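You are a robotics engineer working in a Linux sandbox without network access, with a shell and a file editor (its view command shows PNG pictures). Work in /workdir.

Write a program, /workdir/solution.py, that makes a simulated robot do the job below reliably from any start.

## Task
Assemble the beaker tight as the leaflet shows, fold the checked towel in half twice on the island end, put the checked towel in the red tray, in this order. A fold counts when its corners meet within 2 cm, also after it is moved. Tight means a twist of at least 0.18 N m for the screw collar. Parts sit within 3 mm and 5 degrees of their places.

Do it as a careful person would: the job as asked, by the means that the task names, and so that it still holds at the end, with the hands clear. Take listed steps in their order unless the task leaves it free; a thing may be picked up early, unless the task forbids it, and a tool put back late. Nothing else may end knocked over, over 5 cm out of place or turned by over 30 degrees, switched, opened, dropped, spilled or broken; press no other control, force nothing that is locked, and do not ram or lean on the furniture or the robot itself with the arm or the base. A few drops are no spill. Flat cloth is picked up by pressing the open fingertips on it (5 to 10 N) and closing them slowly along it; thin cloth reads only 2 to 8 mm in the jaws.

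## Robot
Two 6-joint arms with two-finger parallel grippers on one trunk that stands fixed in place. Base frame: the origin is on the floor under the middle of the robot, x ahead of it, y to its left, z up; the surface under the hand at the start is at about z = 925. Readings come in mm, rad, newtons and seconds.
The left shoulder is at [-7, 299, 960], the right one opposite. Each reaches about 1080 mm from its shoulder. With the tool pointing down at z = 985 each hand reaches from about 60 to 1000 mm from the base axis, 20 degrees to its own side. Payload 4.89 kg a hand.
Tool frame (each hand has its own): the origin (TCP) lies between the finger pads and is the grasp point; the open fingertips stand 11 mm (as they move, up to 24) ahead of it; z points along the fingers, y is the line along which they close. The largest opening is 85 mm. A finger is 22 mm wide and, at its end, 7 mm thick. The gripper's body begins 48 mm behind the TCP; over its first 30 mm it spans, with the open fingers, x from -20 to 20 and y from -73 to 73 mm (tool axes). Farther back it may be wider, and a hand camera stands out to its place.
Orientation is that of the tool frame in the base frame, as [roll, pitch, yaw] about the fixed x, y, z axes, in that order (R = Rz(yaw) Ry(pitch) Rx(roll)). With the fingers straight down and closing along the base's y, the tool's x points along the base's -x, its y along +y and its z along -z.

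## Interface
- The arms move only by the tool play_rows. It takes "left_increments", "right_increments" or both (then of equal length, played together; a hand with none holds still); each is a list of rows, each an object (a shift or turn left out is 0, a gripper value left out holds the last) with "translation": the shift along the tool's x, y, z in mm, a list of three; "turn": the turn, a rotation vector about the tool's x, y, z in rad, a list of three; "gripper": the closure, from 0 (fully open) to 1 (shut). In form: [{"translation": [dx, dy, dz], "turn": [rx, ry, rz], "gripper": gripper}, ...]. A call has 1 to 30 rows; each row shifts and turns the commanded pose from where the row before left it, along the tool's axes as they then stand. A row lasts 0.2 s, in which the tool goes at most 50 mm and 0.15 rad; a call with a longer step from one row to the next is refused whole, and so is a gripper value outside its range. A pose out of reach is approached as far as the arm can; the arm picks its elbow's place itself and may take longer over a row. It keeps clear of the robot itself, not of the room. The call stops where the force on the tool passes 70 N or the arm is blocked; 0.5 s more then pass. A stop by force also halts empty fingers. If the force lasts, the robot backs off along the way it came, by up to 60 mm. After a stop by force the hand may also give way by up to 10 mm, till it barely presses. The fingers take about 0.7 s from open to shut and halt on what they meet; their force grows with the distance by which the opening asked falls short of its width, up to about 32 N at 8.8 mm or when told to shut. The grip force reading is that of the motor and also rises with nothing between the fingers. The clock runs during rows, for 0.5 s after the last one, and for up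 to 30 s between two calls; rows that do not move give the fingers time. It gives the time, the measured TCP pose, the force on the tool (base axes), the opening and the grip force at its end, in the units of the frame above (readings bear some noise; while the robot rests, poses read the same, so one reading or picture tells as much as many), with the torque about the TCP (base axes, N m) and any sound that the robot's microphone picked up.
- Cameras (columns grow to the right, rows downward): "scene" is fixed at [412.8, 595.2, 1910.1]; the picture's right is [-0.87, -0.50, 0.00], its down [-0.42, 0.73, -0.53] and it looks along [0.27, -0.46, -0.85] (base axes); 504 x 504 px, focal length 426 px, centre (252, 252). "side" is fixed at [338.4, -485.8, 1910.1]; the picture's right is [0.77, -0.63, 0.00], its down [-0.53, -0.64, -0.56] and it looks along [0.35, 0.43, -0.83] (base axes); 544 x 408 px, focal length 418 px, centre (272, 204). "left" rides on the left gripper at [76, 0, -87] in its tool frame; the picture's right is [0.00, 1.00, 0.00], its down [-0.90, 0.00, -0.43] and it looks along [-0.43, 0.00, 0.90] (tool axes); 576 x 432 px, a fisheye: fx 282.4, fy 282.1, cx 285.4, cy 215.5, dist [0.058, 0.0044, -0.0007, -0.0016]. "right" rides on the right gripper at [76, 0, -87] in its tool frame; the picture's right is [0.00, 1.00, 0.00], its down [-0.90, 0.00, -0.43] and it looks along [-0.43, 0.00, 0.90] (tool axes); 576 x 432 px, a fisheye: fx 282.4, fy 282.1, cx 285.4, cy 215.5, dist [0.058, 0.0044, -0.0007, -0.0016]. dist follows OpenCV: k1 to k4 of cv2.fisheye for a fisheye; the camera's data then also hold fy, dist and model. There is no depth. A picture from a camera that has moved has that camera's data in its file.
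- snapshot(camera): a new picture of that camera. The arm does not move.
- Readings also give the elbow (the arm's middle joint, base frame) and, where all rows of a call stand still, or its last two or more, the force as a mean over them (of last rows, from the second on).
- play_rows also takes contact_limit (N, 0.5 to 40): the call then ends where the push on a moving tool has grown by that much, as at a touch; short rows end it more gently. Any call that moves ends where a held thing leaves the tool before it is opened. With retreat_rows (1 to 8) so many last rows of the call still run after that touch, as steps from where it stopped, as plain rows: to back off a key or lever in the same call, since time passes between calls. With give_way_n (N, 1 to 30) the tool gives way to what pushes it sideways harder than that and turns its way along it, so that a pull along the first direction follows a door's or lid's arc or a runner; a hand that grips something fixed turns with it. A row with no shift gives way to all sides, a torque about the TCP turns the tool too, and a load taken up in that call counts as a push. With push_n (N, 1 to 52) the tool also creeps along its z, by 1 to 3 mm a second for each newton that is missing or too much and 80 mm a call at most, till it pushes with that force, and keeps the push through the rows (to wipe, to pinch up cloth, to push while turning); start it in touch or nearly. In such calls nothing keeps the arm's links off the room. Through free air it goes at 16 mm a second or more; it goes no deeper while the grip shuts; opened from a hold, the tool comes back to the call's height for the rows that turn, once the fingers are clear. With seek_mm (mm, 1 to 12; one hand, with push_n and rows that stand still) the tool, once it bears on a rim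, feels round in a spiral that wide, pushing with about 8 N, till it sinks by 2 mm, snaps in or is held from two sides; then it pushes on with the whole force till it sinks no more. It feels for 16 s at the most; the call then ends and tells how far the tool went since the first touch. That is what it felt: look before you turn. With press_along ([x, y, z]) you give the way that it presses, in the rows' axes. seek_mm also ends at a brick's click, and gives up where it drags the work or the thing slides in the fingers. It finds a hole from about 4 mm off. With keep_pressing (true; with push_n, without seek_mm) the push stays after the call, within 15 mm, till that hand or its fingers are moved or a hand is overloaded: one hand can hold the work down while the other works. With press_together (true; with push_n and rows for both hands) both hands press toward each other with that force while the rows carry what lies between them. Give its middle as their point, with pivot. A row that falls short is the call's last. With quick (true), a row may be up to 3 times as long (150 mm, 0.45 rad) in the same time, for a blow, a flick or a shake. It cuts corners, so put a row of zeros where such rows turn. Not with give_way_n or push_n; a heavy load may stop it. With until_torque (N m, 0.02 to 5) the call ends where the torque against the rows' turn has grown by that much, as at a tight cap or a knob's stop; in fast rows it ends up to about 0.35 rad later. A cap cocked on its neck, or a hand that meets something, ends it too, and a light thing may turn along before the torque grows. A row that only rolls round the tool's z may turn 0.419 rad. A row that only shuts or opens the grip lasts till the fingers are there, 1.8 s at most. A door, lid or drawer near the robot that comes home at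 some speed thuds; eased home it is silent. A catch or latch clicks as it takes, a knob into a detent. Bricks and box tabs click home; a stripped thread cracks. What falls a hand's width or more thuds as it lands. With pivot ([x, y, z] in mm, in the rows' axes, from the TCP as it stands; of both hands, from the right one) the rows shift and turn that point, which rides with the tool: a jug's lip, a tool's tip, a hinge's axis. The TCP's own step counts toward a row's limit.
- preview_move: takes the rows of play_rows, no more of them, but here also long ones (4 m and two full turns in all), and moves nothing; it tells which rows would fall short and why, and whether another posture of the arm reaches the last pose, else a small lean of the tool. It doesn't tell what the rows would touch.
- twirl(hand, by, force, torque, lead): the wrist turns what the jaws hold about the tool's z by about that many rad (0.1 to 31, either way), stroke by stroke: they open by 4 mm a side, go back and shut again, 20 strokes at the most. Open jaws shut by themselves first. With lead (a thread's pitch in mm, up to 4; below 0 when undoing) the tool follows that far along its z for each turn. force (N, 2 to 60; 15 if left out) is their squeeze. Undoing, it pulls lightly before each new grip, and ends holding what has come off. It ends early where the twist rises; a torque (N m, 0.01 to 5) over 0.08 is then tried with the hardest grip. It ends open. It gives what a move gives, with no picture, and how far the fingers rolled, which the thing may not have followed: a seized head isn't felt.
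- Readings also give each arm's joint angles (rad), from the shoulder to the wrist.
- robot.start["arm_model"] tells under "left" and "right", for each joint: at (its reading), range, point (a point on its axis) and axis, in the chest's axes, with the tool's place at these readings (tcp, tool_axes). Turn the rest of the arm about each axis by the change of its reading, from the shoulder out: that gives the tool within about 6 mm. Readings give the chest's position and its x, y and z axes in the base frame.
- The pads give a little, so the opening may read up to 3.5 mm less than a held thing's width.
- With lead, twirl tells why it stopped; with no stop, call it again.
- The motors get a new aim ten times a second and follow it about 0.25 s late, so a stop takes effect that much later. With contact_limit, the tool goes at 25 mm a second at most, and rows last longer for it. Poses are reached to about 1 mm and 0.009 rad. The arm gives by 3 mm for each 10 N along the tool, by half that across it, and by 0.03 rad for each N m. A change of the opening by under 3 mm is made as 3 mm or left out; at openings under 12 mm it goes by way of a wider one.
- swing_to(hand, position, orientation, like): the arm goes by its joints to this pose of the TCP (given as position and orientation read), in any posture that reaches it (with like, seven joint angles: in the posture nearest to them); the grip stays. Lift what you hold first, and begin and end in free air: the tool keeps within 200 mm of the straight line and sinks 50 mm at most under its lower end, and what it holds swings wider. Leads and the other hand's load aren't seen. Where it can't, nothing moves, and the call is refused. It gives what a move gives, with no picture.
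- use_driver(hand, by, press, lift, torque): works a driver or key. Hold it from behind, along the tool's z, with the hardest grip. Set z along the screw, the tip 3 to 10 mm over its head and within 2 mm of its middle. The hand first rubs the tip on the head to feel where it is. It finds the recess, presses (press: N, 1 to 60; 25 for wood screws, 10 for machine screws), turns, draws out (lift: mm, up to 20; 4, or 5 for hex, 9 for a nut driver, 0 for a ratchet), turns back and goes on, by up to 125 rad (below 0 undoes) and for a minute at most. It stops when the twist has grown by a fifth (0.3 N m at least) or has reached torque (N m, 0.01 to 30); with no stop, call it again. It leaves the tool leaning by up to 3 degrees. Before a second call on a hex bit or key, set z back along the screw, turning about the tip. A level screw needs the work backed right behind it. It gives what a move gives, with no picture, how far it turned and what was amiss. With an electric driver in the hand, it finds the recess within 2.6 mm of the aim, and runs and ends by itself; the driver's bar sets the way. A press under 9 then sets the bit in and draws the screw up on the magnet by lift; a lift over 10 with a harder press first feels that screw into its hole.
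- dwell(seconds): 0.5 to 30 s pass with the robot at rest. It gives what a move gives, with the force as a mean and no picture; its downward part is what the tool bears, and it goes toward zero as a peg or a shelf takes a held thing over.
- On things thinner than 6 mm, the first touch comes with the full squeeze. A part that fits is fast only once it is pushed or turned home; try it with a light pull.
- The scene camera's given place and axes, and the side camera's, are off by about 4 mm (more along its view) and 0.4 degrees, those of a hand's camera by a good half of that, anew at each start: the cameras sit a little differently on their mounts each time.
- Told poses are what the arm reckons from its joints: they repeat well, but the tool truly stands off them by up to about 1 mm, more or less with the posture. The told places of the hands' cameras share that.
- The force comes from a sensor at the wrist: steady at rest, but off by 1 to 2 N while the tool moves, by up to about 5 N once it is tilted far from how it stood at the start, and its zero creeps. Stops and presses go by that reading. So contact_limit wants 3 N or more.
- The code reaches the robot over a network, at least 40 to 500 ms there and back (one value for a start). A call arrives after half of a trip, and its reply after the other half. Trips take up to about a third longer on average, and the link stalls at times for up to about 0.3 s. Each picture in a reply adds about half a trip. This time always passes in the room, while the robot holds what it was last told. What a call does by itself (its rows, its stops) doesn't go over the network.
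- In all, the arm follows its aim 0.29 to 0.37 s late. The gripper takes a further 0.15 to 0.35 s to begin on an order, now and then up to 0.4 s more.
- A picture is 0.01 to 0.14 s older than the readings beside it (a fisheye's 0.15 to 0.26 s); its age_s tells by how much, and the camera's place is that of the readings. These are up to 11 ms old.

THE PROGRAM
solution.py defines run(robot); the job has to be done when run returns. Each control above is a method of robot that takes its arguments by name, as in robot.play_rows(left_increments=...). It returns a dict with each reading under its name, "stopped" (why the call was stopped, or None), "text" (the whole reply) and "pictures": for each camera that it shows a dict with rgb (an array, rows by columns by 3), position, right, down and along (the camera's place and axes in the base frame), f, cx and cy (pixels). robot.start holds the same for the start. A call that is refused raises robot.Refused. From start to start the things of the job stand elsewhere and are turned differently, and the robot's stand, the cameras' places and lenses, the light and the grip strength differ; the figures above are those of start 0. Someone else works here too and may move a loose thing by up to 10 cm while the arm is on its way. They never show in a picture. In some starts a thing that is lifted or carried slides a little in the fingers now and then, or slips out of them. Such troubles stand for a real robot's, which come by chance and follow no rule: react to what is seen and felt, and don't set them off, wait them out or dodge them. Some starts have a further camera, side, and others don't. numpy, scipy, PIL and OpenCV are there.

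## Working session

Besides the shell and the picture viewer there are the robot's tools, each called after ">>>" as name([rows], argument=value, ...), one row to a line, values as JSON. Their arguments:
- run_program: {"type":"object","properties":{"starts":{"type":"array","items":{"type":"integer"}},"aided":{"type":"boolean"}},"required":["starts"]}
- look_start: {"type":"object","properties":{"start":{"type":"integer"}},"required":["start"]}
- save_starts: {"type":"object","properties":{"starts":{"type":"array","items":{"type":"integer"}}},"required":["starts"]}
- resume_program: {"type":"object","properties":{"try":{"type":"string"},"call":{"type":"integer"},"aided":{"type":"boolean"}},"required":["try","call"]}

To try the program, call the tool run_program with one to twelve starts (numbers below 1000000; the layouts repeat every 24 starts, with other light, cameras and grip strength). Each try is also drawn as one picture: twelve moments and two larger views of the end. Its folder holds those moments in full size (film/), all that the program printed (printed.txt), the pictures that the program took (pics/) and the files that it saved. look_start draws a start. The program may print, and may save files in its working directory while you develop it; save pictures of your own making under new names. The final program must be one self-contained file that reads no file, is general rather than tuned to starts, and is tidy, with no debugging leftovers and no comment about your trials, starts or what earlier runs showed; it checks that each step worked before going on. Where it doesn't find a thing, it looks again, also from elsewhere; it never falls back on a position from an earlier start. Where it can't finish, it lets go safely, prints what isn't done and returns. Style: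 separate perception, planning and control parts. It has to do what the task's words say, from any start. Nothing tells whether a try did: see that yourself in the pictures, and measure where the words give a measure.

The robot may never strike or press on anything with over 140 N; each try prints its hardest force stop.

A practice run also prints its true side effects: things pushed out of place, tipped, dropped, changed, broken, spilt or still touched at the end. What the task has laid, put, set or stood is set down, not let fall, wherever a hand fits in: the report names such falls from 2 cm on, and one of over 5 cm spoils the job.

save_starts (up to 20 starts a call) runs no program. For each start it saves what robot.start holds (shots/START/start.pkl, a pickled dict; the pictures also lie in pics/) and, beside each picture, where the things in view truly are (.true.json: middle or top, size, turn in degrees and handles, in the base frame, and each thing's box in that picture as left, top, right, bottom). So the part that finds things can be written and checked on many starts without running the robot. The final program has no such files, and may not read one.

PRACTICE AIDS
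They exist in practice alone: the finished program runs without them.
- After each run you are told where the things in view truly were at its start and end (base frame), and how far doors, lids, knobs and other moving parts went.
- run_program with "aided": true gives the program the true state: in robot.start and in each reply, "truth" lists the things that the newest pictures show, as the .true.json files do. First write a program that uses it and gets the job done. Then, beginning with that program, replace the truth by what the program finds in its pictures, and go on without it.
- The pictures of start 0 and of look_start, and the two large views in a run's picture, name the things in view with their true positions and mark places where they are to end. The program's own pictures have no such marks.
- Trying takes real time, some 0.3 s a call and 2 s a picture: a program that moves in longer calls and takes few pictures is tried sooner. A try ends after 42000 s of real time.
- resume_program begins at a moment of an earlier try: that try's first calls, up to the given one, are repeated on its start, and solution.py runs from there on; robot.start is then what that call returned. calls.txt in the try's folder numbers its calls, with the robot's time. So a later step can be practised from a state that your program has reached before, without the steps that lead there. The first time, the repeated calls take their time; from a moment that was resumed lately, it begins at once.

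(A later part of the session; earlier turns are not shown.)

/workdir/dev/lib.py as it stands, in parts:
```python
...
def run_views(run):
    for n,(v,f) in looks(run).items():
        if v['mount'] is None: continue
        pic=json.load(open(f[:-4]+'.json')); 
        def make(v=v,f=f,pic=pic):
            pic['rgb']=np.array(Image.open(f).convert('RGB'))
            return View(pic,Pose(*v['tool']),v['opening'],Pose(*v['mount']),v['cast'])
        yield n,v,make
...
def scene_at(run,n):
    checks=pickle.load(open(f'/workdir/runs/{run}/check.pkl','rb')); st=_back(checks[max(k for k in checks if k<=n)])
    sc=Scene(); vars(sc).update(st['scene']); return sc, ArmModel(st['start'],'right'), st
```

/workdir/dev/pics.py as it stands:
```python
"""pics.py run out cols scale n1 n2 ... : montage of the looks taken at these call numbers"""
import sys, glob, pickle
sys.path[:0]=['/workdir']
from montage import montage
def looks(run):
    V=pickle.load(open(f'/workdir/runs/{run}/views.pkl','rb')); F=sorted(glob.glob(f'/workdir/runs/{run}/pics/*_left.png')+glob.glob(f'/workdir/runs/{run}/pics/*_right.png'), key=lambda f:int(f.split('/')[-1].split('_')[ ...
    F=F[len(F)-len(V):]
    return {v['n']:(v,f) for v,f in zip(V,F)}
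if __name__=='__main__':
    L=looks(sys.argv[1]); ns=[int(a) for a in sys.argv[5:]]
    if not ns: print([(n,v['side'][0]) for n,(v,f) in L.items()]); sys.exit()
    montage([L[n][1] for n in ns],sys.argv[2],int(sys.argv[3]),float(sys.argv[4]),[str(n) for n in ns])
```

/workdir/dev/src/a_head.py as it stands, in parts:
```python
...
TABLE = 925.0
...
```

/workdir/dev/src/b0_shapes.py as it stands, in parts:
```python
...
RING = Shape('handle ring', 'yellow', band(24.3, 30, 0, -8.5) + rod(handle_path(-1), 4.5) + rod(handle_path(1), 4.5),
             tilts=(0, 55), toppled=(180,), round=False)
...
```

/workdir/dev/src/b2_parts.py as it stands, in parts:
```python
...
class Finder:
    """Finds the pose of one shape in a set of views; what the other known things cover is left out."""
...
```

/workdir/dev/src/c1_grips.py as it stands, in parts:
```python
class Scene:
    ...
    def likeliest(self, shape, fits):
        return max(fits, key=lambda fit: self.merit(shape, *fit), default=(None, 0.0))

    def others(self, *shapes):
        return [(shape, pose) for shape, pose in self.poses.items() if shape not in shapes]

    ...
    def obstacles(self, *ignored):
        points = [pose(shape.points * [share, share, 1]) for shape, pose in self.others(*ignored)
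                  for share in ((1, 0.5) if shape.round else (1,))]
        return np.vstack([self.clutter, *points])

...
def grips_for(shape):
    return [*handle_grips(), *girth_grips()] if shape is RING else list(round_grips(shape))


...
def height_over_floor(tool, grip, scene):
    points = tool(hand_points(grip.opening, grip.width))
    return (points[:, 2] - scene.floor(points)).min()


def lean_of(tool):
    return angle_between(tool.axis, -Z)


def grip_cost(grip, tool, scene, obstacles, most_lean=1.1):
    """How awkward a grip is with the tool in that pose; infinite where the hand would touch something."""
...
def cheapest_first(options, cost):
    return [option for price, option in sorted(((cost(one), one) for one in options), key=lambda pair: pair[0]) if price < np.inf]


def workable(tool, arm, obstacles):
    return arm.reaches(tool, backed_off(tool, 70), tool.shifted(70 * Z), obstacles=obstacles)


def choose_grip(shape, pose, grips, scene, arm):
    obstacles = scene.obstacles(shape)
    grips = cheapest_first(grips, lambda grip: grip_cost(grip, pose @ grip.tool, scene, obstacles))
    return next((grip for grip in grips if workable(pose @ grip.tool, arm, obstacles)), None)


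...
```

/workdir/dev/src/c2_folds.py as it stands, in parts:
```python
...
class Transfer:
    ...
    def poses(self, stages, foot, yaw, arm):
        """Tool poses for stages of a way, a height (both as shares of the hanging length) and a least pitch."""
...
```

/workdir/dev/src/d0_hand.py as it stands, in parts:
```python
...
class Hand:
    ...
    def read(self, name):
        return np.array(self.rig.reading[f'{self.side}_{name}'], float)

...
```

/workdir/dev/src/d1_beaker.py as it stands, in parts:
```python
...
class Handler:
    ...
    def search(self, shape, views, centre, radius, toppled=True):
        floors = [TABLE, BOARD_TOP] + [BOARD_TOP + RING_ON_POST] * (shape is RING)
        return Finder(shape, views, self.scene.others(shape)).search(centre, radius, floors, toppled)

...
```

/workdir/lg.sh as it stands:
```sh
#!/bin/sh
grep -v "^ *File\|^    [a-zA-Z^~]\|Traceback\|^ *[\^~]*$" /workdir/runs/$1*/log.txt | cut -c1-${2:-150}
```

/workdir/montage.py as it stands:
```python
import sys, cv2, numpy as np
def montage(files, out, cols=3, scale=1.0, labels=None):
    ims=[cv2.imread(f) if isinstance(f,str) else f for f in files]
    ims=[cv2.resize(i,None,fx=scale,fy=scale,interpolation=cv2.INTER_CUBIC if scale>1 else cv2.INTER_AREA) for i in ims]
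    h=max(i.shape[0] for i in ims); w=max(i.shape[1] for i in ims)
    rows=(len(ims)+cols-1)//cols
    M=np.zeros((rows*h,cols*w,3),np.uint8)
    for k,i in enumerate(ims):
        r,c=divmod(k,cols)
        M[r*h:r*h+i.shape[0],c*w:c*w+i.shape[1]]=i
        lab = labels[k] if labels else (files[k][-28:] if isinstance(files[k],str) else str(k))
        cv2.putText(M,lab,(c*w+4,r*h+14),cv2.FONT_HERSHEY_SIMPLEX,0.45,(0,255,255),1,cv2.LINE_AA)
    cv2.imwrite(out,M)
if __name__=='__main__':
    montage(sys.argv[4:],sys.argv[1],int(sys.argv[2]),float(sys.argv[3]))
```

```bash
cd /workdir && ./lg.sh 061_start9 170 | head -150
```

```text
  17   27.8   search handle ring [ 794.7 -335.7  963.6] tilt 52 0.78 0.78 err [ 1.2 -0.9 -1.9] truetilt 52
  17   27.8   search cup [ 602.8 -184.4 1042.9] tilt 0 0.66 0.66 err [-0.2 -0.4 -0.6] truetilt 0
  17   27.8   search screw collar [ 595.5 -299.5  957.3] tilt 0 0.81 0.81 err [-0.5 -0.5 -1.4] truetilt 0
  17   27.8   search post [ 784.5 -278.7  987.6] tilt 0 0.91 0.91 
  17   27.8   search spout [ 603.1 -383.8  975.4] tilt 0 0.91 0.91 err [ 0.1 -0.8 -1.6] truetilt 0
  17   27.8   search cover [ 807.2 -213.9  978.7] tilt 0 0.85 0.85 err [ 0.2  0.1 -2.3] truetilt 0
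  17   27.8 == CHECK survey 
  23   45.6   follow cup [ 603.1 -184.7 1042.9] tilt 0 0.67 0.67 err [ 0.1 -0.7 -0.6] truetilt 0
  23   45.6   search cup [ 603.1 -184.7 1042.9] tilt 0 0.67 0.67 err [ 0.1 -0.7 -0.6] truetilt 0
  28   54.3   support cup 0.64 err [-0.1 -0.3 -0. ] truetilt 0
  36   66.1   held cup 0.48 moved [-0.   0.2  0.6] [0.  0.1 0. ] err [-0.2  0.1 -1.6] truetilt 0
  36   66.1 take cup opening 54.80 lean 0.34 Fz -0.50
  39   71.5   held cup 0.64 moved [ 0.   0.2 -0.8] [ 0.   0.5 -0. ] err [-0.8 -0.2  0.1] truetilt 0
  43   77.6   lowered -0.21
  45   80.9   released; Fz -0.20
  45   80.9 put down [ 412.7 -393.  1032. ] tilt 0
  45   80.9 == CHECK stand_cup_aside 
  54  100.8   follow handle ring [ 794.2 -335.3  964.5] tilt 52 0.79 0.79 err [ 0.7 -0.4 -1.2] truetilt 52
  54  100.8   search handle ring [ 794.2 -335.3  964.5] tilt 52 0.79 0.79 err [ 0.7 -0.4 -1.2] truetilt 52
  60  118.9   support handle ring 0.72 err [ 0.7 -0.5 -1. ] truetilt 52
  68  129.3   held handle ring 0.66 moved [-0.1  0.1 -0.3] [ 0.2 -1.   0.3] err [ 0.2 -0.8 -1.6] truetilt 52
  68  129.3 take handle ring opening 8.80 lean 53.36 Fz -5.50
  69  129.3   !! stopped in row 6 (right hand): the held thing left the tool; the commanded pose is now the
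  69  131.6 TROUBLE in fit a move was stopped: stopped in row 6 (right hand): the held thing left the tool; the commanded pose is now the measured one
  71  132.6   held handle ring 0.00 moved [ 0.  0. -0.] [-0. -0. -0.] err [-107.   -90.2  146. ] truetilt 58
  71  132.6 TROUBLE in fetch the handle ring has slipped
  80  156.8   follow handle ring [ 786.1 -343.1  974.1] tilt 0 0.00 -0.25 err [-116.9  -77.1    6.1] truetilt 58
  80  156.8   search handle ring [ 884.2 -276.5  953.9] tilt 59 0.80 0.80 err [ 1.6  0.7 -0.9] truetilt 58
  86  170.8   follow handle ring [ 883.8 -277.2  954.9] tilt 59 0.79 0.79 err [0.9 0.2 0. ] truetilt 58
  86  170.8   search handle ring [ 883.8 -277.2  954.9] tilt 59 0.79 0.79 err [0.9 0.2 0. ] truetilt 58
  91  185.1   support handle ring 0.76 err [ 0.9  0.1 -0.6] truetilt 58
  95  192.1 TROUBLE in take the fingers have missed the handle ring
 103  209.8   follow handle ring [ 884.5 -277.   954.5] tilt 59 0.79 0.79 err [ 0.6  0.4 -0.6] truetilt 58
 103  209.8   search handle ring [ 884.5 -277.   954.4] tilt 59 0.80 0.80 err [ 0.6  0.4 -0.6] truetilt 58
 108  222.8   support handle ring 0.81 err [ 0.6  0.2 -1. ] truetilt 58
 113  231.1 TROUBLE in take the fingers have missed the handle ring
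 121  248.7   follow handle ring [ 884.9 -277.1  954.6] tilt 59 0.79 0.79 err [ 1.   0.2 -0.4] truetilt 58
 121  248.7   search handle ring [ 884.9 -277.2  954.6] tilt 59 0.79 0.79 err [ 0.9  0.2 -0.4] truetilt 58
 126  262.2   support handle ring 0.79 err [ 0.9  0.1 -0.7] truetilt 58
 131  270.4 TROUBLE in take the fingers have missed the handle ring
 139  288.1   follow handle ring [ 885.  -277.2  955.1] tilt 59 0.76 0.76 err [0.1 0.1 0.1] truetilt 58
 139  288.1   search handle ring [ 884.9 -277.2  955.1] tilt 59 0.76 0.76 err [0.  0.1 0.1] truetilt 58
 144  301.5   support handle ring 0.78 err [ 0.3  0.  -1. ] truetilt 58
 149  309.7 TROUBLE in take the fingers have missed the handle ring
 157  327.3   follow handle ring [ 885.6 -276.8  954.1] tilt 59 0.81 0.81 err [ 0.7  0.5 -1. ] truetilt 58
 157  327.3   search handle ring [ 885.6 -276.8  954.1] tilt 59 0.81 0.81 err [ 0.7  0.5 -1. ] truetilt 58
 162  340.1   support handle ring 0.70 err [ 0.9  0.4 -0.6] truetilt 58
 167  348.3 TROUBLE in take the fingers have missed the handle ring
 174  360.2   follow handle ring [ 886.  -276.8  954.4] tilt 59 0.81 0.81 err [ 1.1  0.5 -0.6] truetilt 58
 174  360.2   search handle ring [ 886.  -276.8  954.4] tilt 59 0.81 0.81 err [ 1.1  0.5 -0.6] truetilt 58
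 179  373.4   support handle ring 0.79 err [ 1.1  0.2 -0.7] truetilt 58
 183  380.4 TROUBLE in take the fingers have missed the handle ring
 191  398.1   follow handle ring [ 886.5 -277.   954.4] tilt 59 0.80 0.80 err [ 0.7  0.3 -0.6] truetilt 58
 191  398.1   search handle ring [ 886.5 -277.   954.4] tilt 59 0.80 0.80 err [ 0.6  0.3 -0.6] truetilt 58
 196  411.5   support handle ring 0.78 err [ 0.5  0.1 -0.7] truetilt 58
 201  419.7 TROUBLE in take the fingers have missed the handle ring
 209  437.5   follow handle ring [ 886.7 -276.7  954.7] tilt 59 0.77 0.77 err [ 0.8  0.6 -0.3] truetilt 58
 209  437.5   search handle ring [ 886.7 -276.8  954.7] tilt 59 0.77 0.77 err [ 0.8  0.5 -0.3] truetilt 58
 214  451.0   support handle ring 0.78 err [ 0.7  0.3 -0.6] truetilt 58
 219  459.3 TROUBLE in take the fingers have missed the handle ring
 227  476.9   follow handle ring [ 887.4 -276.9  954.1] tilt 59 0.81 0.81 err [ 0.5  0.4 -0.9] truetilt 58
 227  476.9   search handle ring [ 887.4 -276.9  954.1] tilt 59 0.80 0.80 err [ 0.5  0.4 -0.9] truetilt 58
 234  493.6   follow cover [ 806.9 -214.1  980.9] tilt 0 0.79 0.79 err [-0.1 -0.1 -0.1] truetilt 0
 234  493.6   search cover [ 806.8 -214.1  981. ] tilt 0 0.78 0.78 err [-0.2 -0.1  0. ] truetilt 0
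 240  509.6   support cover 0.52 err [-0.2  0.   0. ] truetilt 0
 248  519.9   held cover 0.68 moved [ 0.1 -0.5 -0.2] [ 0.   1.6 -0. ] err [-0.3 -0.4 -0.4] truetilt 0
 248  519.9 take cover opening 55.20 lean 0.02 Fz -0.20
 251  527.0   held cover 0.60 moved [ 0.1 -0.3 -0.1] [0.  0.9 0. ] err [-0.5  0.   0.2] truetilt 0
 255  533.1   lowered -0.18
 257  536.4   released; Fz -0.40
 257  536.4 put down [ 412.7 -228.   969. ] tilt 0
 264  549.2   follow handle ring [ 886.8 -277.   954.9] tilt 59 0.78 0.78 err [-0.1  0.3 -0.1] truetilt 58
 264  549.2   search handle ring [ 886.8 -277.   954.9] tilt 59 0.77 0.77 err [-0.1  0.3 -0.1] truetilt 58
 269  562.7   support handle ring 0.79 err [ 0.1  0.1 -1. ] truetilt 58
 274  570.8 TROUBLE in take the fingers have missed the handle ring
 282  588.4   follow handle ring [ 888.3 -277.   954.6] tilt 58 0.77 0.77 err [ 0.3  0.4 -0.5] truetilt 58
 282  588.4   search handle ring [ 888.2 -277.   954.6] tilt 58 0.77 0.77 err [ 0.2  0.3 -0.6] truetilt 58
 287  601.7   support handle ring 0.80 err [ 0.1  0.2 -0.9] truetilt 58
 292  610.1 TROUBLE in take the fingers have missed the handle ring
 300  627.9   follow handle ring [ 888.7 -276.5  954.4] tilt 59 0.81 0.81 err [ 0.7 -0.2 -0.6] truetilt 58
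 300  627.9   search handle ring [ 888.7 -276.5  954.4] tilt 59 0.80 0.80 err [ 0.8 -0.2 -0.6] truetilt 58
 305  641.7   support handle ring 0.78 err [ 0.7 -0.4 -0.9] truetilt 58
 310  649.9 TROUBLE in take the fingers have missed the handle ring
 318  667.6   follow handle ring [ 888.8 -276.6  954.7] tilt 59 0.79 0.79 err [ 0.9 -0.2 -0.3] truetilt 58
 318  667.6   search handle ring [ 888.8 -276.6  954.7] tilt 59 0.79 0.79 err [ 0.9 -0.3 -0.3] truetilt 58
 323  680.8   support handle ring 0.77 err [ 0.9 -0.4 -0.8] truetilt 58
 328  689.0 TROUBLE in take the fingers have missed the handle ring
 336  706.5   follow handle ring [ 889.2 -276.5  954.6] tilt 59 0.79 0.79 err [ 0.4 -0.1 -0.3] truetilt 58
 336  706.5   search handle ring [ 889.2 -276.5  954.6] tilt 59 0.79 0.79 err [ 0.4 -0.2 -0.3] truetilt 58
 341  719.5   support handle ring 0.77 err [ 0.3 -0.4 -0.9] truetilt 58
 346  727.7 TROUBLE in take the fingers have missed the handle ring
 354  745.3   follow handle ring [ 890.  -276.4  954.2] tilt 59 0.80 0.80 err [ 1.1 -0.1 -0.8] truetilt 58
 354  745.3   search handle ring [ 890.  -276.4  954.2] tilt 59 0.80 0.80 err [ 1.1 -0.1 -0.9] truetilt 58
 359  758.5   support handle ring 0.78 err [ 0.9 -0.3 -1. ] truetilt 58
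 364  766.9 TROUBLE in take the fingers have missed the handle ring
 372  784.8   tray [286.2 214.5] err [ 0.  -4.9]
 378  792.3   tray [293.1 214.5] err [-2.  -4.4]
 378  792.3 survey folds 0 [[542, -129], [840, -129], [844, 274], [549, 281]] size [296.4 407. ] fill 1.00 stray 0 whole True 2.00
 378  792.3     true [847, 279, 926] [[-297, 5, 0], [-304, -407, 0], [-4, -411, 0]] d03 297 d12 300 max 509 top 939.0
 378  792.3 == CHECK towel
 385  807.8   corner [ 542.4 -129.2] -> [ 543.6 -128.6] err [ 0.6 -0.6  1. ]
 387  809.2   corner [548.7 281.5] -> [548.4 283.5] err [-1.6 -0.5  1. ]
 391  816.1     balance 0.44 1.10 11.00 1.79 1.10 10.10
 393  820.8 pinch right 3.60 [ 583.3 -111.8    1.1] left 3.60 [587.2 263.3   1.2]
 394  822.7   carry 2.80 [ 576.5 -116.2   23.9] 2.80 [580.9 266.8  24.2]
 396  830.6   carry 2.80 [ 312.7 -110.9   21.5] 2.80 [316.9 270.8  20.9]
 397  834.9   carry 2.80 [ 441.3 -114.4  114.4] 2.80 [445.6 268.  114.6]
 401  837.3   corner [ 569.5 -133.6] -> [ 573.1 -134.2] err [ 0.1 -0.2  1. ]
 401  837.3   corner [574.3 285.1] -> [575.  285.1] err [-2.   1.1  1. ]
 402  842.0   carry 3.20 [ 535.3 -115.8    8.8] 2.80 [534.5 268.1   7.9]
 412  862.4   tray [298.5 214.9] err [-5.4 -4.4]
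 412  862.4 survey folds 1 [[426, -135], [576, -131], [572, 287], [424, 284]] size [148.5 418.5] fill 0.99 stray 0 whole True 2.00
 412  862.4     true [576, 283, 926] [[-1, 3, 2], [1, -412, 7], [-1, -416, 0]] d03 4 d12 8 max 419 top 933.0
 412  862.4 == CHECK towel
 418  875.4   corner [ 575.8 -131.2] -> [ 580.6 -131.1] err [5.6 1.9 1. ]
 422  882.3     balance 3.85 1.70 11.00
 423  884.2     balance 4.99 2.01 11.00
 424  886.0     balance -4.01 2.41 10.00
 425  887.9     balance -1.32 2.09 9.40
 427  892.8 pinch left 6.80 [506.2 -90.4   1.3]
 428  894.9   carry 6.80 [505.5 -95.   35.9]
 429  897.3   carry 6.80 [ 506.9 -156.9   34. ]
 430  902.8   carry 6.80 [503.7  30.3 166.1]
 432  904.0   corner [568.  219.3] -> [571.1 225.3] err [-2.9  3.3  1. ]
 433  910.3   carry 6.80 [503.6 184.2  12.2]
 444  932.7   tray [298.9 211.8] err [-5.7 -3.9]
 444  932.7 survey folds 2 [[425, 16], [580, 16], [568, 227], [425, 222]] size [149.4 208.3] fill 0.99 stray 0 whole True 7.00
 444  932.7     true [574, 223, 926] [[0, 3, 2], [-2, 5, 2], [-5, 4, 8]] d03 4 d12 7 max 10 top 942.0
 444  932.7 == CHECK towel
 449  947.0 edge 266.50
 452  954.8   towel 2 [[426, 14], [578, 16], [569, 228], [426, 226]] size [147.3 211.7] fill 0.99 stray 0 whole True
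 460  975.7   slide [499.9 121.1 935.5] [359.5   5.  935.5]
 463  979.4   towel 2 [[320, -118], [493, -2], [410, 126], [238, 4]] size [210.  149.5] fill 1.00 stray 0 whole False
 470  995.8   slide [365.2   2.5 935.5] [359.5   2.5 935.5]
 473 1001.1   towel 2 [[314, -119], [488, -2], [404, 126], [233, 4]] size [210.2 149.9] fill 1.00 stray 0 whole False
 473 1001.1 at edge 271.50 [233.5   3.6 933. ] true [236, 10, 914] [[-2, -2, 1], [-3, -4, 2], [-3, -6, 13]] d03 3 d12 11 max 15 top 941.0
 481 1016.8   !! stopped in row 15 (left hand): the held thing left the tool; the commanded pose is now the
 482 1022.0 faces 4.40 [1.2 1.5 4.2]
 483 1023.6   carry 4.40 [268.5   4.   27.6]
 484 1029.9   carry 4.40 [457.    2.4 285. ]
 487 1037.6   tray [294.  210.6] err [ 3.  -2.5]
 489 1047.8   carry 4.40 [604.7 465.8  13.3]
 498 1063.5   tray [290.  210.5] err [-1.  -1.4]
 498 1063.5 survey folds 2 [[560, 351], [755, 317], [782, 464], [592, 493]] size [195.2 147.4] fill 1.00 stray 0 whole True 7.00
 498 1063.5     true [583, 493, 931] [[-3, -1, 3], [-4, 1, 5], [-2, 1, 13]] d03 4 d12 8 max 13 top 948.0
 498 1063.5 == CHECK towel
 498 1063.5 end; real s 1252.79
```

View /workdir/runs/061_start9/film.png

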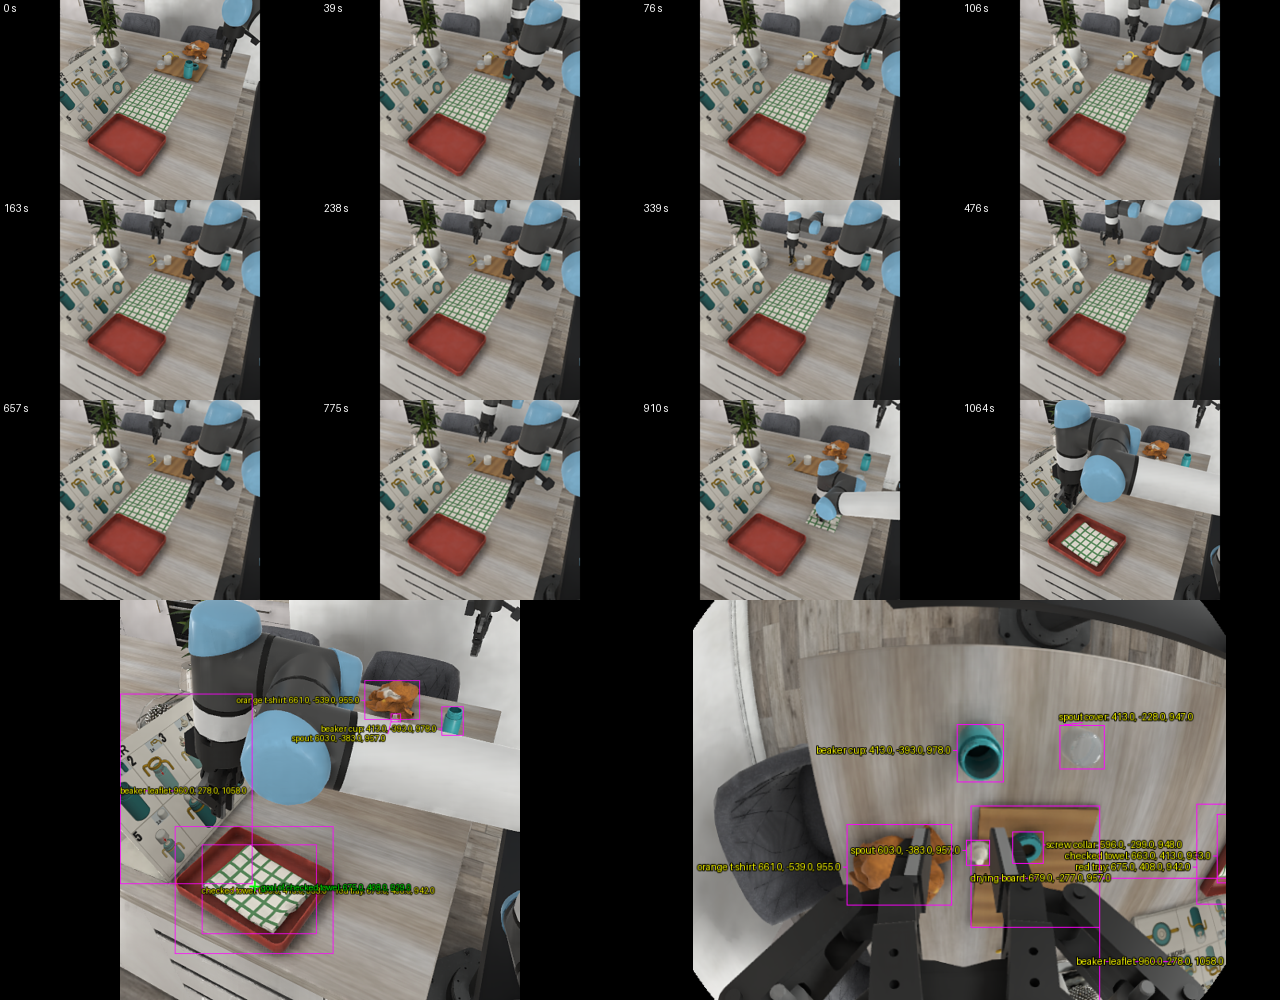

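```bash
cd /workdir && sed -n '86,116p' runs/061_start9/calls.txt | cut -c1-330; cat dev/crop.py | head -30; cat dev/lib.py
```

```text
86 170.9 s snapshot
87 176.5 s play_rows
88 181.6 s play_rows
89 184.0 s play_rows
90 185.1 s play_rows
91 185.3 s snapshot
92 186.7 s play_rows
93 188.0 s play_rows
94 190.4 s play_rows
95 192.1 s play_rows
96 199.0 s play_rows
97 200.4 s play_rows
98 202.3 s play_rows
99 203.4 s play_rows
100 203.5 s snapshot
101 208.7 s play_rows
102 209.8 s play_rows
103 209.9 s snapshot
104 214.8 s play_rows
105 219.5 s play_rows
106 221.8 s play_rows
107 222.8 s play_rows
108 223.0 s snapshot
109 224.4 s play_rows
110 225.7 s play_rows
111 226.9 s play_rows
112 229.4 s play_rows
113 231.1 s play_rows
114 237.9 s play_rows
115 239.4 s play_rows
116 241.2 s play_rows
"""crop.py run n n n ... : middle crops of looks -> v/a.png"""
exec(open('/workdir/dev/lib.py').read())
run=glob.glob(f'/workdir/runs/{sys.argv[1]}*')[0].split('/')[-1]
L={n:(v,m) for n,v,m in run_views(run)}; ims=[]
for n in map(int,sys.argv[2:]):
    n=min(L,key=lambda k:abs(k-n)); v,m=L[n]; ims.append(cv2.putText(cv2.resize(bgr(m())[70:320,130:450],None,fx=1.5,fy=1.5),str(n),(5,20),0,.7,(0,255,255),2))
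while len(ims)%3: ims.append(0*ims[0])
cv2.imwrite('/workdir/v/a.png',np.vstack([np.hstack(ims[k:k+3]) for k in range(0,len(ims),3)]))
import pickle,time,sys,glob
sys.path[:0]=['/workdir']
from montage import montage
for f in sorted(glob.glob('/workdir/dev/src/[abc]*.py')): exec(compile(open(f).read(),f,'exec'))
np.set_printoptions(precision=2,suppress=True,linewidth=170)
I=Pose(np.zeros(3))
STARTS=(0,1,2,3,4,5,6,7,8,9,10,12)
def data(s): return pickle.load(open(f'/workdir/runs/017_start{s}/data.pkl','rb'))
def bgr(v,k=1): 
    im=np.clip(v.rgb[:,:,::-1]-4,0,255).astype(np.uint8)
    return cv2.resize(im,None,fx=k,fy=k,interpolation=cv2.INTER_CUBIC) if k!=1 else im
def overlay(v,shape,pose,half=55,k=3,col=(0,0,255)):
    im=bgr(v,k); e=outline(v,shape,pose)
    for u in e.uv: cv2.circle(im,tuple(np.int32((u+.5)*k)),1,col,-1)
    c=np.int32(v.project(pose(shape.middle))*k); h=half*k
    im=cv2.copyMakeBorder(im,h,h,h,h,0); c=np.clip(c,0,[576*k,432*k])
    return im[c[1]:c[1]+2*h,c[0]:c[0]+2*h]
def views_of(D,side='right'):
    d=[d for d in D if d['side']==side and d['tag']=='start'][0]
    v=View(d['pic'],Pose(d['p'],d['R']),d['width']); mount,_=calibrate(v)
    d=[d for d in D if d['side']==side and d['tag'] in('over','towel')][0]
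    cast=v.cast
    return [(d['tag'],View(d['pic'],Pose(d['p'],d['R']),d['width'],mount,cast)) for d in D if d['side']==side]
NAMES={'cup':'beaker cup','handle ring':'handle ring','spout':'spout','screw collar':'screw collar','cover':'spout cover'}
import json
from PIL import Image
sys.path[:0]=['/workdir/dev']
from pics import looks
def run_views(run):
    for n,(v,f) in looks(run).items():
        if v['mount'] is None: continue
        pic=json.load(open(f[:-4]+'.json')); 
        def make(v=v,f=f,pic=pic):
            pic['rgb']=np.array(Image.open(f).convert('RGB'))
            return View(pic,Pose(*v['tool']),v['opening'],Pose(*v['mount']),v['cast'])
        yield n,v,make
EDGES=[275,325,275,375,325,325,275,375,375,275,325,325,275,325]
_src=open('/workdir/dev/debug.py').read()
exec(_src[_src.index('_SHAPES ='):_src.index('def CHECK')])
def scene_at(run,n):
    checks=pickle.load(open(f'/workdir/runs/{run}/check.pkl','rb')); st=_back(checks[max(k for k in checks if k<=n)])
    sc=Scene(); vars(sc).update(st['scene']); return sc, ArmModel(st['start'],'right'), st
```

```bash
cd /workdir && python dev/crop.py 061_start9 86 91 108 && cat > dev/t30.py <<'EOF'
exec(open('/workdir/dev/lib.py').read())
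run='061_start9'
sc,arm,st=scene_at(run,45)
L={n:(v,m) for n,v,m in run_views(run)}
views=[L[n][1]() for n in L if 81<=n<=86]
print([n for n in L if 81<=n<=92])
del sc.poses[RING]
pose,s=sc.likeliest(RING,Finder(RING,views,sc.others(RING)).search(np.array([884,-277,925.]),110,[TABLE],True))
print(pose.p,pose.R,s)
print('board',sc.board.corners)
print('lowest',pose(RING.points)[:,2].min())
g=choose_grip(RING,pose,grips_for(RING),sc,arm)
t=pose@g.tool
print(g.width,g.opening,g.cost,t.p,t.R,np.degrees(lean_of(t)),height_over_floor(t,g,sc))
print(g.tool.p,g.tool.R)
obs=sc.obstacles(RING)
for g in cheapest_first(grips_for(RING),lambda g:grip_cost(g,pose@g.tool,sc,obs))[:12]:
    t=pose@g.tool
    print(g.width,g.opening,round(g.cost,2),round(grip_cost(g,t,sc,obs),2),np.degrees(lean_of(t)).round(),height_over_floor(t,g,sc).round(1),workable(t,arm,obs), g.tool.p)
v=L[91][0]; print(v['tool'],v['opening'])
EOF
python dev/t30.py
```

```text
[83, 86, 91]
[ 883.77 -277.16  954.91] [[ 0.49  0.45 -0.75]
 [-0.87  0.24 -0.42]
 [-0.01  0.86  0.52]] 0.7937064051565508
board [[ 522.67 -382.95  937.  ]
 [ 829.77 -389.22  937.  ]
 [ 834.19 -172.7   937.  ]
 [ 527.09 -166.43  937.  ]]
lowest 924.8222936434572Traceback (most recent call last):
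  File "/workdir/dev/t30.py", line 13, in <module>
    t=pose@g.tool
           ^^^^^^
AttributeError: 'NoneType' object has no attribute 'tool'
```

View /workdir/v/a.png

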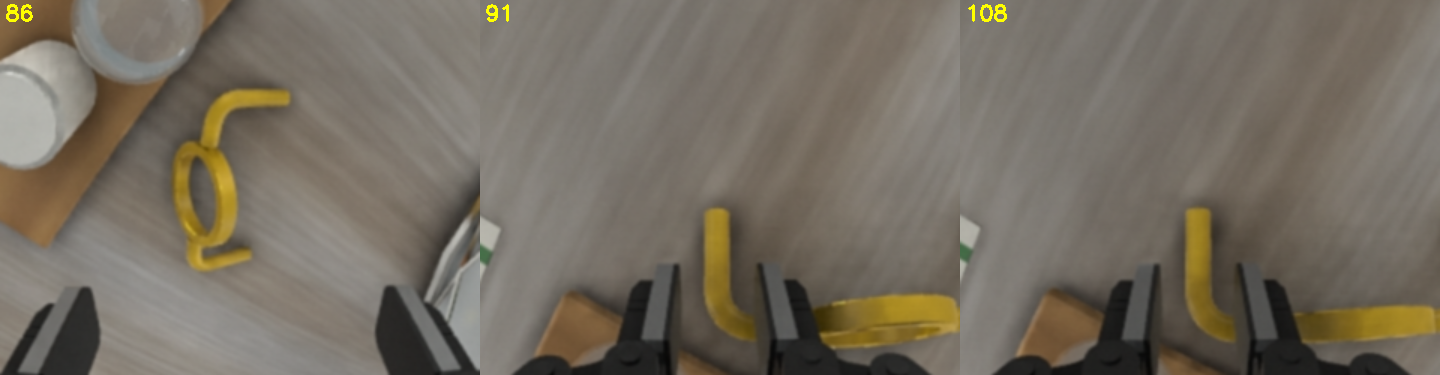

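```bash
cd /workdir && for s in 4 6 8; do echo "== $s"; ./lg.sh 061_start$s 150 | grep -E "TROUBLE|!!|take |lowered|sits|end;|twist|true \[" | awk '/twist/{t=$0;next} {if(t){print t;t=""}; print}' ; done; cat dev/x6.py dev/lab2.py
```

```text
== 4
  38   78.4 take cup opening 54.00 lean 0.15 Fz -0.50
  45   91.2   lowered -1.28
  67  133.2 take handle ring opening 8.70 lean 6.48 Fz -0.30
  77  154.3   lowered 19.04
  88  174.4   lowered -1.87
  99  199.5   sits handle ring 0.57 off [-0.4  1.1 -2.9] tilt 0.39 err [ 0.7  0.1 -2.9] truetilt 0
 118  234.0 take spout opening 14.40 lean 0.40 Fz 0.40
 128  252.2   lowered -0.50
 137  269.0   sits spout 0.72 off [ 0.5 -1.1 -1.8] tilt 0.00 err [-0.  -0.5 -1.8] truetilt 0
 158  311.4 take screw collar opening 56.40 lean 0.52 Fz -0.40
 168  329.2   lowered -1.52
 178  350.6   sits screw collar 0.64 off [-0.2  0.9 -2.3] tilt 0.00 err [-0.  -0.5 -1.6] truetilt 0
 206  422.4     twist 0.04 z 1054.20
 222  470.1   !! stopped in row 6 (right hand): the torque grew by the amount asked; the commanded pose is 
 225  476.9     twist 0.32 z 1053.60
 249  523.6 take cover opening 55.50 lean 0.19 Fz 0.00
 261  544.5   lowered 0.59
 276  571.5   !! stopped in row 4 (right hand): the held thing left the tool; the commanded pose is now the
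 284  586.9 TROUBLE in close_cover the cover does not snap on
 302  630.5 take cover opening 57.30 lean 0.09 Fz 0.00
 314  648.8   lowered 1.93
 326  667.6   !!  heard: snap
 335  686.9     true [899, 263, 926] [[-297, 21, 0], [-326, -390, 0], [-27, -411, 0]] d03 298 d12 300 max 509 top 938.0
 368  761.7     true [666, 279, 926] [[-2, 4, 2], [-22, -410, 6], [-24, -414, 0]] d03 5 d12 7 max 419 top 932.0
 397  829.6     true [661, 217, 926] [[-1, 5, 1], [-3, 10, 1], [-2, 8, 16]] d03 5 d12 15 max 18 top 942.0
 413  873.4   !! stopped in row 3 (left hand): the held thing left the tool; the commanded pose is now the 
 417  880.9 at edge 321.50 [287.1   5.2 933. ] true [293, 14, 921] [[-2, -4, 0], [-8, -5, 0], [-7, -7, 11]] d03 4 d12 11 max 15 top 942.0
 442  953.1     true [629, 485, 930] [[-3, 1, 2], [-9, 8, 4], [-7, 6, 12]] d03 4 d12 8 max 15 top 946.0
 442  953.1 end; real s 1251.69
== 6
  36   62.0 take cup opening 54.50 lean 0.19 Fz -0.80
  43   72.5   lowered -0.93
  65  108.8 take handle ring opening 8.70 lean 6.71 Fz -0.70
  75  127.8   lowered -2.19
  85  147.0   sits handle ring 0.53 off [-0.7  0.4 -0.9] tilt 1.12 err [ 1.  -1.2 -0.9] truetilt 0
 105  179.9 take spout opening 14.80 lean 0.41 Fz -1.30
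 115  195.4   lowered -0.61
 124  208.4   sits spout 0.70 off [-0.1 -0.8 -1. ] tilt 0.00 err [-0.2  0.5 -1. ] truetilt 0
 144  243.8 take screw collar opening 56.30 lean 0.09 Fz -0.40
 154  257.8   lowered 6.64
 168  284.7   sits screw collar 0.65 off [-0.4  0.2 -2.1] tilt 0.00 err [ 0.7 -0.1 -1.3] truetilt 0
 196  349.3     twist 0.01 z 1053.90
 212  390.3   !! stopped in row 4 (right hand): the torque grew by the amount asked; the commanded pose is 
 222  404.5     twist 0.35 z 1053.70
 244  441.0 TROUBLE in take the fingers have missed the cover
 272  491.6 take cover opening 56.00 lean 0.09 Fz -0.90
 284  509.1   lowered 0.84
 295  522.0   !!  heard: snap
 310  547.0     true [848, 117, 926] [[-297, 1, 0], [-298, -411, 0], [2, -411, 0]] d03 297 d12 300 max 509 top 939.0
 344  614.4     true [580, 120, 926] [[2, 2, 2], [14, -413, 7], [12, -415, 0]] d03 3 d12 8 max 417 top 933.0
 372  671.5     true [580, 58, 926] [[1, 2, 2], [3, 2, 3], [0, 1, 7]] d03 3 d12 5 max 7 top 941.0
 389  712.8   !! stopped in row 3 (left hand): the held thing left the tool; the commanded pose is now the 
 393  719.0 at edge 272.00 [237.5 -46.  933. ] true [240, -45, 919] [[-3, 0, 2], [-3, 1, 4], [-2, -1, 12]] d03 4 d12 8 max 12 top 941.0
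 418  781.9     true [601, 331, 930] [[-3, 1, 2], [-2, 3, 3], [0, 2, 13]] d03 4 d12 10 max 13 top 946.0
 418  781.9 end; real s 1098.24
== 8
  38   69.6 take cup opening 55.90 lean 0.23 Fz -0.30
  45   80.8   lowered 1.95
  67  118.9 take handle ring opening 9.10 lean 31.72 Fz -1.00
  68  118.9   !! stopped in row 25 (right hand): the held thing left the tool; the commanded pose is now th
  68  124.8 TROUBLE in put_down a move was stopped: stopped in row 25 (right hand): the held thing left the tool; the commanded pose is now the measur
  95  180.6 take handle ring opening 8.80 lean 58.82 Fz 0.60
 105  199.5   lowered -0.66
 114  218.2   sits handle ring 0.59 off [-0.6 -0.3 -0.3] tilt 0.60 err [ 0.7 -1.2 -0.3] truetilt 0
 134  251.3 take spout opening 14.80 lean 0.25 Fz 0.20
 135  251.3   !! stopped in row 4 (right hand): the held thing left the tool; the commanded pose is now the
 135  252.9 TROUBLE in fit a move was stopped: stopped in row 4 (right hand): the held thing left the tool; the commanded pose is now the measured one
 137  253.9 TROUBLE in fetch the spout has slipped
 158  289.3 take spout opening 14.80 lean 0.19 Fz -0.60
 168  304.1   lowered 5.18
 182  331.6   sits spout 0.70 off [-1.3  1.  -0.3] tilt 0.00 err [ 0.2 -0.6 -0.3] truetilt 0
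 201  362.0 take screw collar opening 57.70 lean 0.12 Fz 0.10
 211  376.1   lowered 10.27
 224  396.1   lowered 0.07
 233  410.6   sits screw collar 0.67 off [ 0.4  0.  -0.3] tilt 0.00 err [-0.  -1.4  0.4] truetilt 0
 261  481.7     twist 0.03 z 1055.40
 277  526.4   !! stopped in row 6 (right hand): the torque grew by the amount asked; the commanded pose is 
 281  533.6     twist 0.32 z 1054.90
 305  575.1 take cover opening 55.60 lean 0.35 Fz -0.70
 317  591.8   lowered 2.82
 330  609.8   !!  heard: snap
 339  627.5     true [948, 217, 926] [[-297, 0, 0], [-298, -411, 0], [2, -411, 0]] d03 297 d12 300 max 508 top 939.0
 374  698.8     true [649, 218, 926] [[1, 1, 2], [8, -414, 6], [7, -416, 0]] d03 2 d12 6 max 417 top 932.0
 402  757.2     true [646, 159, 926] [[2, 1, 2], [2, 4, 3], [-7, -5, 7]] d03 3 d12 13 max 13 top 943.0
 421  801.9 at edge 371.00 [333.5   5.6 933. ] true [339, 12, 919] [[-2, 0, 1], [-4, -2, 2], [6, -4, 13]] d03 2 d12 15 max 15 top 943.0
 429  816.7   !! stopped in row 15 (left hand): the held thing left the tool; the commanded pose is now the
 446  863.3     true [621, 431, 930] [[-3, -1, 1], [-7, 0, 2], [1, -8, 12]] d03 3 d12 15 max 15 top 948.0
 446  863.3 end; real s 1158.58

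def run(robot):
    """free-form beaker trials; pops 'folder call code' from dev/queue.txt"""
    import fcntl
    with open('/workdir/dev/queue.txt', 'r+') as f:
        lines = f.read().splitlines(); line = lines[0]
        f.seek(0); f.truncate(); f.write('\n'.join(lines[1:]) + '\n')
    folder, n, code = line.split(None, 2)
    rig, scene = RESUME(robot, folder, n)
    DEBUG(line)
    G = globals(); G.update(rig=rig, scene=scene, job=Assembler(rig.right, scene))
    exec(open('/workdir/dev/lab2.py').read(), G)
    exec(code, G)
hand = rig.right
def retry(f, *a, n=4):
    for k in range(n):
        try: return f(*a)
        except Trouble as e:
            DEBUG('  retry:', e)
            if k == n - 1: raise
def topple(shape, tilt, height, spot=(520, -400), about=None):
    """practice only: lay a part down at that tilt (the righting, backwards) and let it go from that height"""
    views = job.locate(shape); pose = scene.poses[shape]; obst = scene.obstacles(shape); opts = []
    for g in waist_grips(shape, pose):
        tool = pose @ g.tool
        if grip_cost(g, tool, scene, obst, 1.25) < 3:
            for turn in np.arange(-2.4, 2.4, 0.1):
                R = turned(turn * tool.R[:, 1]) @ pose.R
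                if abs(np.degrees(angle_between(R[:, 2], Z)) - tilt) < 3: opts.append((max(lean_of(tool), lean_of(Pose(X, R) @ g.tool)), g, R))
    for lean, g, R in sorted(opts, key=lambda o: o[0]):
        if workable(pose @ g.tool, hand.arm, obst):
            ts = [t.shifted(height * Z) for t in restings(shape, R, at_height(spot, TABLE))]
            ts = [t for t in ts if grip_cost(g, t @ g.tool, scene, obst, 1.7) < 4 and workable(t @ g.tool, hand.arm, obst)]
            if ts: break
    else: raise Trouble('no toppling')
    job.take(shape, g, views); job.go(job.tool_for(ts[0]), 25)
    hand.set_opening(WIDEST if shape is not RING else 40); hand.play([STILL] * 6); hand.move(backed_off(hand.pose, 40)); hand.rise(60)
    job.load = None; scene.poses[shape] = resting(shape, np.eye(3), at_height(spot, TABLE))
    CHECK('toppled ' + shape.name)
def safe(f, *a):
    try: f(*a)
    except Exception as e:
        DEBUG('FAILED', repr(e)); DEBUG(traceback.format_exc()[-400:]); job.abandon()
def trial(shape, tilt, height, spot=(520, -400), about=None):
    home = scene.poses[shape]
    topple(shape, tilt, height, spot, about)
    back(shape, home)
def back(shape, home):
    retry(job.fetch, shape)
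    DEBUG('RECOVERED', shape)
    job.put_down(job.upright_at(home.p)); CHECK('home')
```

```bash
cd /workdir && ./lg.sh 061_start4 190 | awk '$1>=235 && $1<=330'; sed -n '262,284p' runs/061_start4/calls.txt; python dev/crop.py 061_start4 253 257 270 285 295 322
```

```text
 236  500.5   follow cover [ 748.6 -346.4  978.5] tilt 0 0.74 0.74 err [ 0.6  0.6 -2.5] truetilt 0
 236  500.5   search cover [ 748.7 -346.3  978.4] tilt 0 0.74 0.74 err [ 0.7  0.7 -2.6] truetilt 0
 241  511.1   support cover 0.63 err [ 0.1  0.2 -1.1] truetilt 0
 249  523.6   held cover 0.70 moved [ 0.1  0.  -0.6] [ 0.   0.7 -0. ] err [ 0.1  1.2 -0.2] truetilt 0
 249  523.6 take cover opening 55.50 lean 0.19 Fz 0.00
 251  525.5   held cover 0.70 moved [ 0.1  0.  -0.6] [ 0.   0.7 -0. ] err [ 0.1  1.2 -0.1] truetilt 0
 254  532.0   held cover 0.66 moved [-0.   0.1  3.5] [ 0.  -1.5  0. ] err [ 0.3  1.  -4.8] truetilt 0
 254  532.0   support cup 0.61 err [-1.   0.4  0.5] truetilt 0
 257  537.2   held cover 0.60 moved [-0.  -0.  -0.8] [-0.   0.2 -0. ] err [ 0.1  0.6 -3.4] truetilt 0
 257  537.2   support cup 0.36 err [-1.2  0.3  0.5] truetilt 0
 261  544.5   lowered 0.59
 263  548.3   released; Fz -0.20
 267  553.4   support cup 0.28 err [-1.2  0.3  0.5] truetilt 0
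 276  571.5   !! stopped in row 4 (right hand): the held thing left the tool; the commanded pose is now the
 284  586.9   follow cup [ 486.1 -383.8 1026.6] tilt 0 0.53 0.43 err [ 0.1  0.2 -4.9] truetilt 0
 284  586.9   search cup [ 486.2 -383.1 1029.8] tilt 0 0.52 0.52 err [ 0.2  0.9 -1.7] truetilt 0
 284  586.9 TROUBLE in close_cover the cover does not snap on
 292  612.9   follow cover [ 485.9 -384.1 1075.5] tilt 0 0.49 0.49 err [-0.1 -0.1 -3.5] truetilt 0
 292  612.9   search cover [ 660.4 -408.7  951.2] tilt 92 0.27 0.27 err [ 196.3  -22.8 -104.9] truetilt 0
 297  622.4   support cover 0.55 err [-0.2 -0.5 -3. ] truetilt 0
 302  630.5   held cover 0.55 moved [-0.   0.1 -0.1] [-0.  -0.3  0. ] err [-0.4  0.4 -3.6] truetilt 1
 302  630.5 take cover opening 57.30 lean 0.09 Fz 0.00
 304  632.5   held cover 0.55 moved [-0.   0.  -0.2] [-0.  -0.2 -0. ] err [-0.4  0.3 -3.5] truetilt 1
 307  637.0   held cover 0.63 moved [-0.   0.3  0.3] [-0.  -1.2 -0. ] err [-0.9  0.7 -3.8] truetilt 1
 307  637.0   support cup 0.63 err [-0.4 -0.5 -0.5] truetilt 0
 310  641.5   held cover 0.53 moved [-0.   0.  -0.1] [ 0.  -0.8  0. ] err [-0.6 -0.4 -3. ] truetilt 1
 310  641.5   support cup 0.36 err [-0.6 -0.4 -0.5] truetilt 0
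 314  648.8   lowered 1.93
 316  652.5   released; Fz -0.20
 320  657.6   support cup 0.29 err [-2.6 -0.4  0.5] truetilt 0
 326  667.6   !!  heard: snap
 329  677.1 == CHECK close_cover 
262 546.3 s play_rows
263 548.3 s play_rows
264 550.1 s play_rows
265 552.1 s play_rows
266 553.4 s play_rows
267 553.8 s snapshot
268 555.4 s play_rows
269 556.9 s play_rows
270 558.3 s play_rows
271 560.3 s play_rows
272 562.9 s play_rows
273 566.2 s play_rows
274 568.8 s play_rows
275 571.5 s play_rows
276 573.2 s play_rows
277 575.3 s play_rows
278 577.3 s play_rows
279 579.1 s play_rows
280 580.4 s play_rows
281 580.8 s snapshot
282 585.6 s play_rows
283 586.9 s play_rows
284 587.3 s snapshot
```

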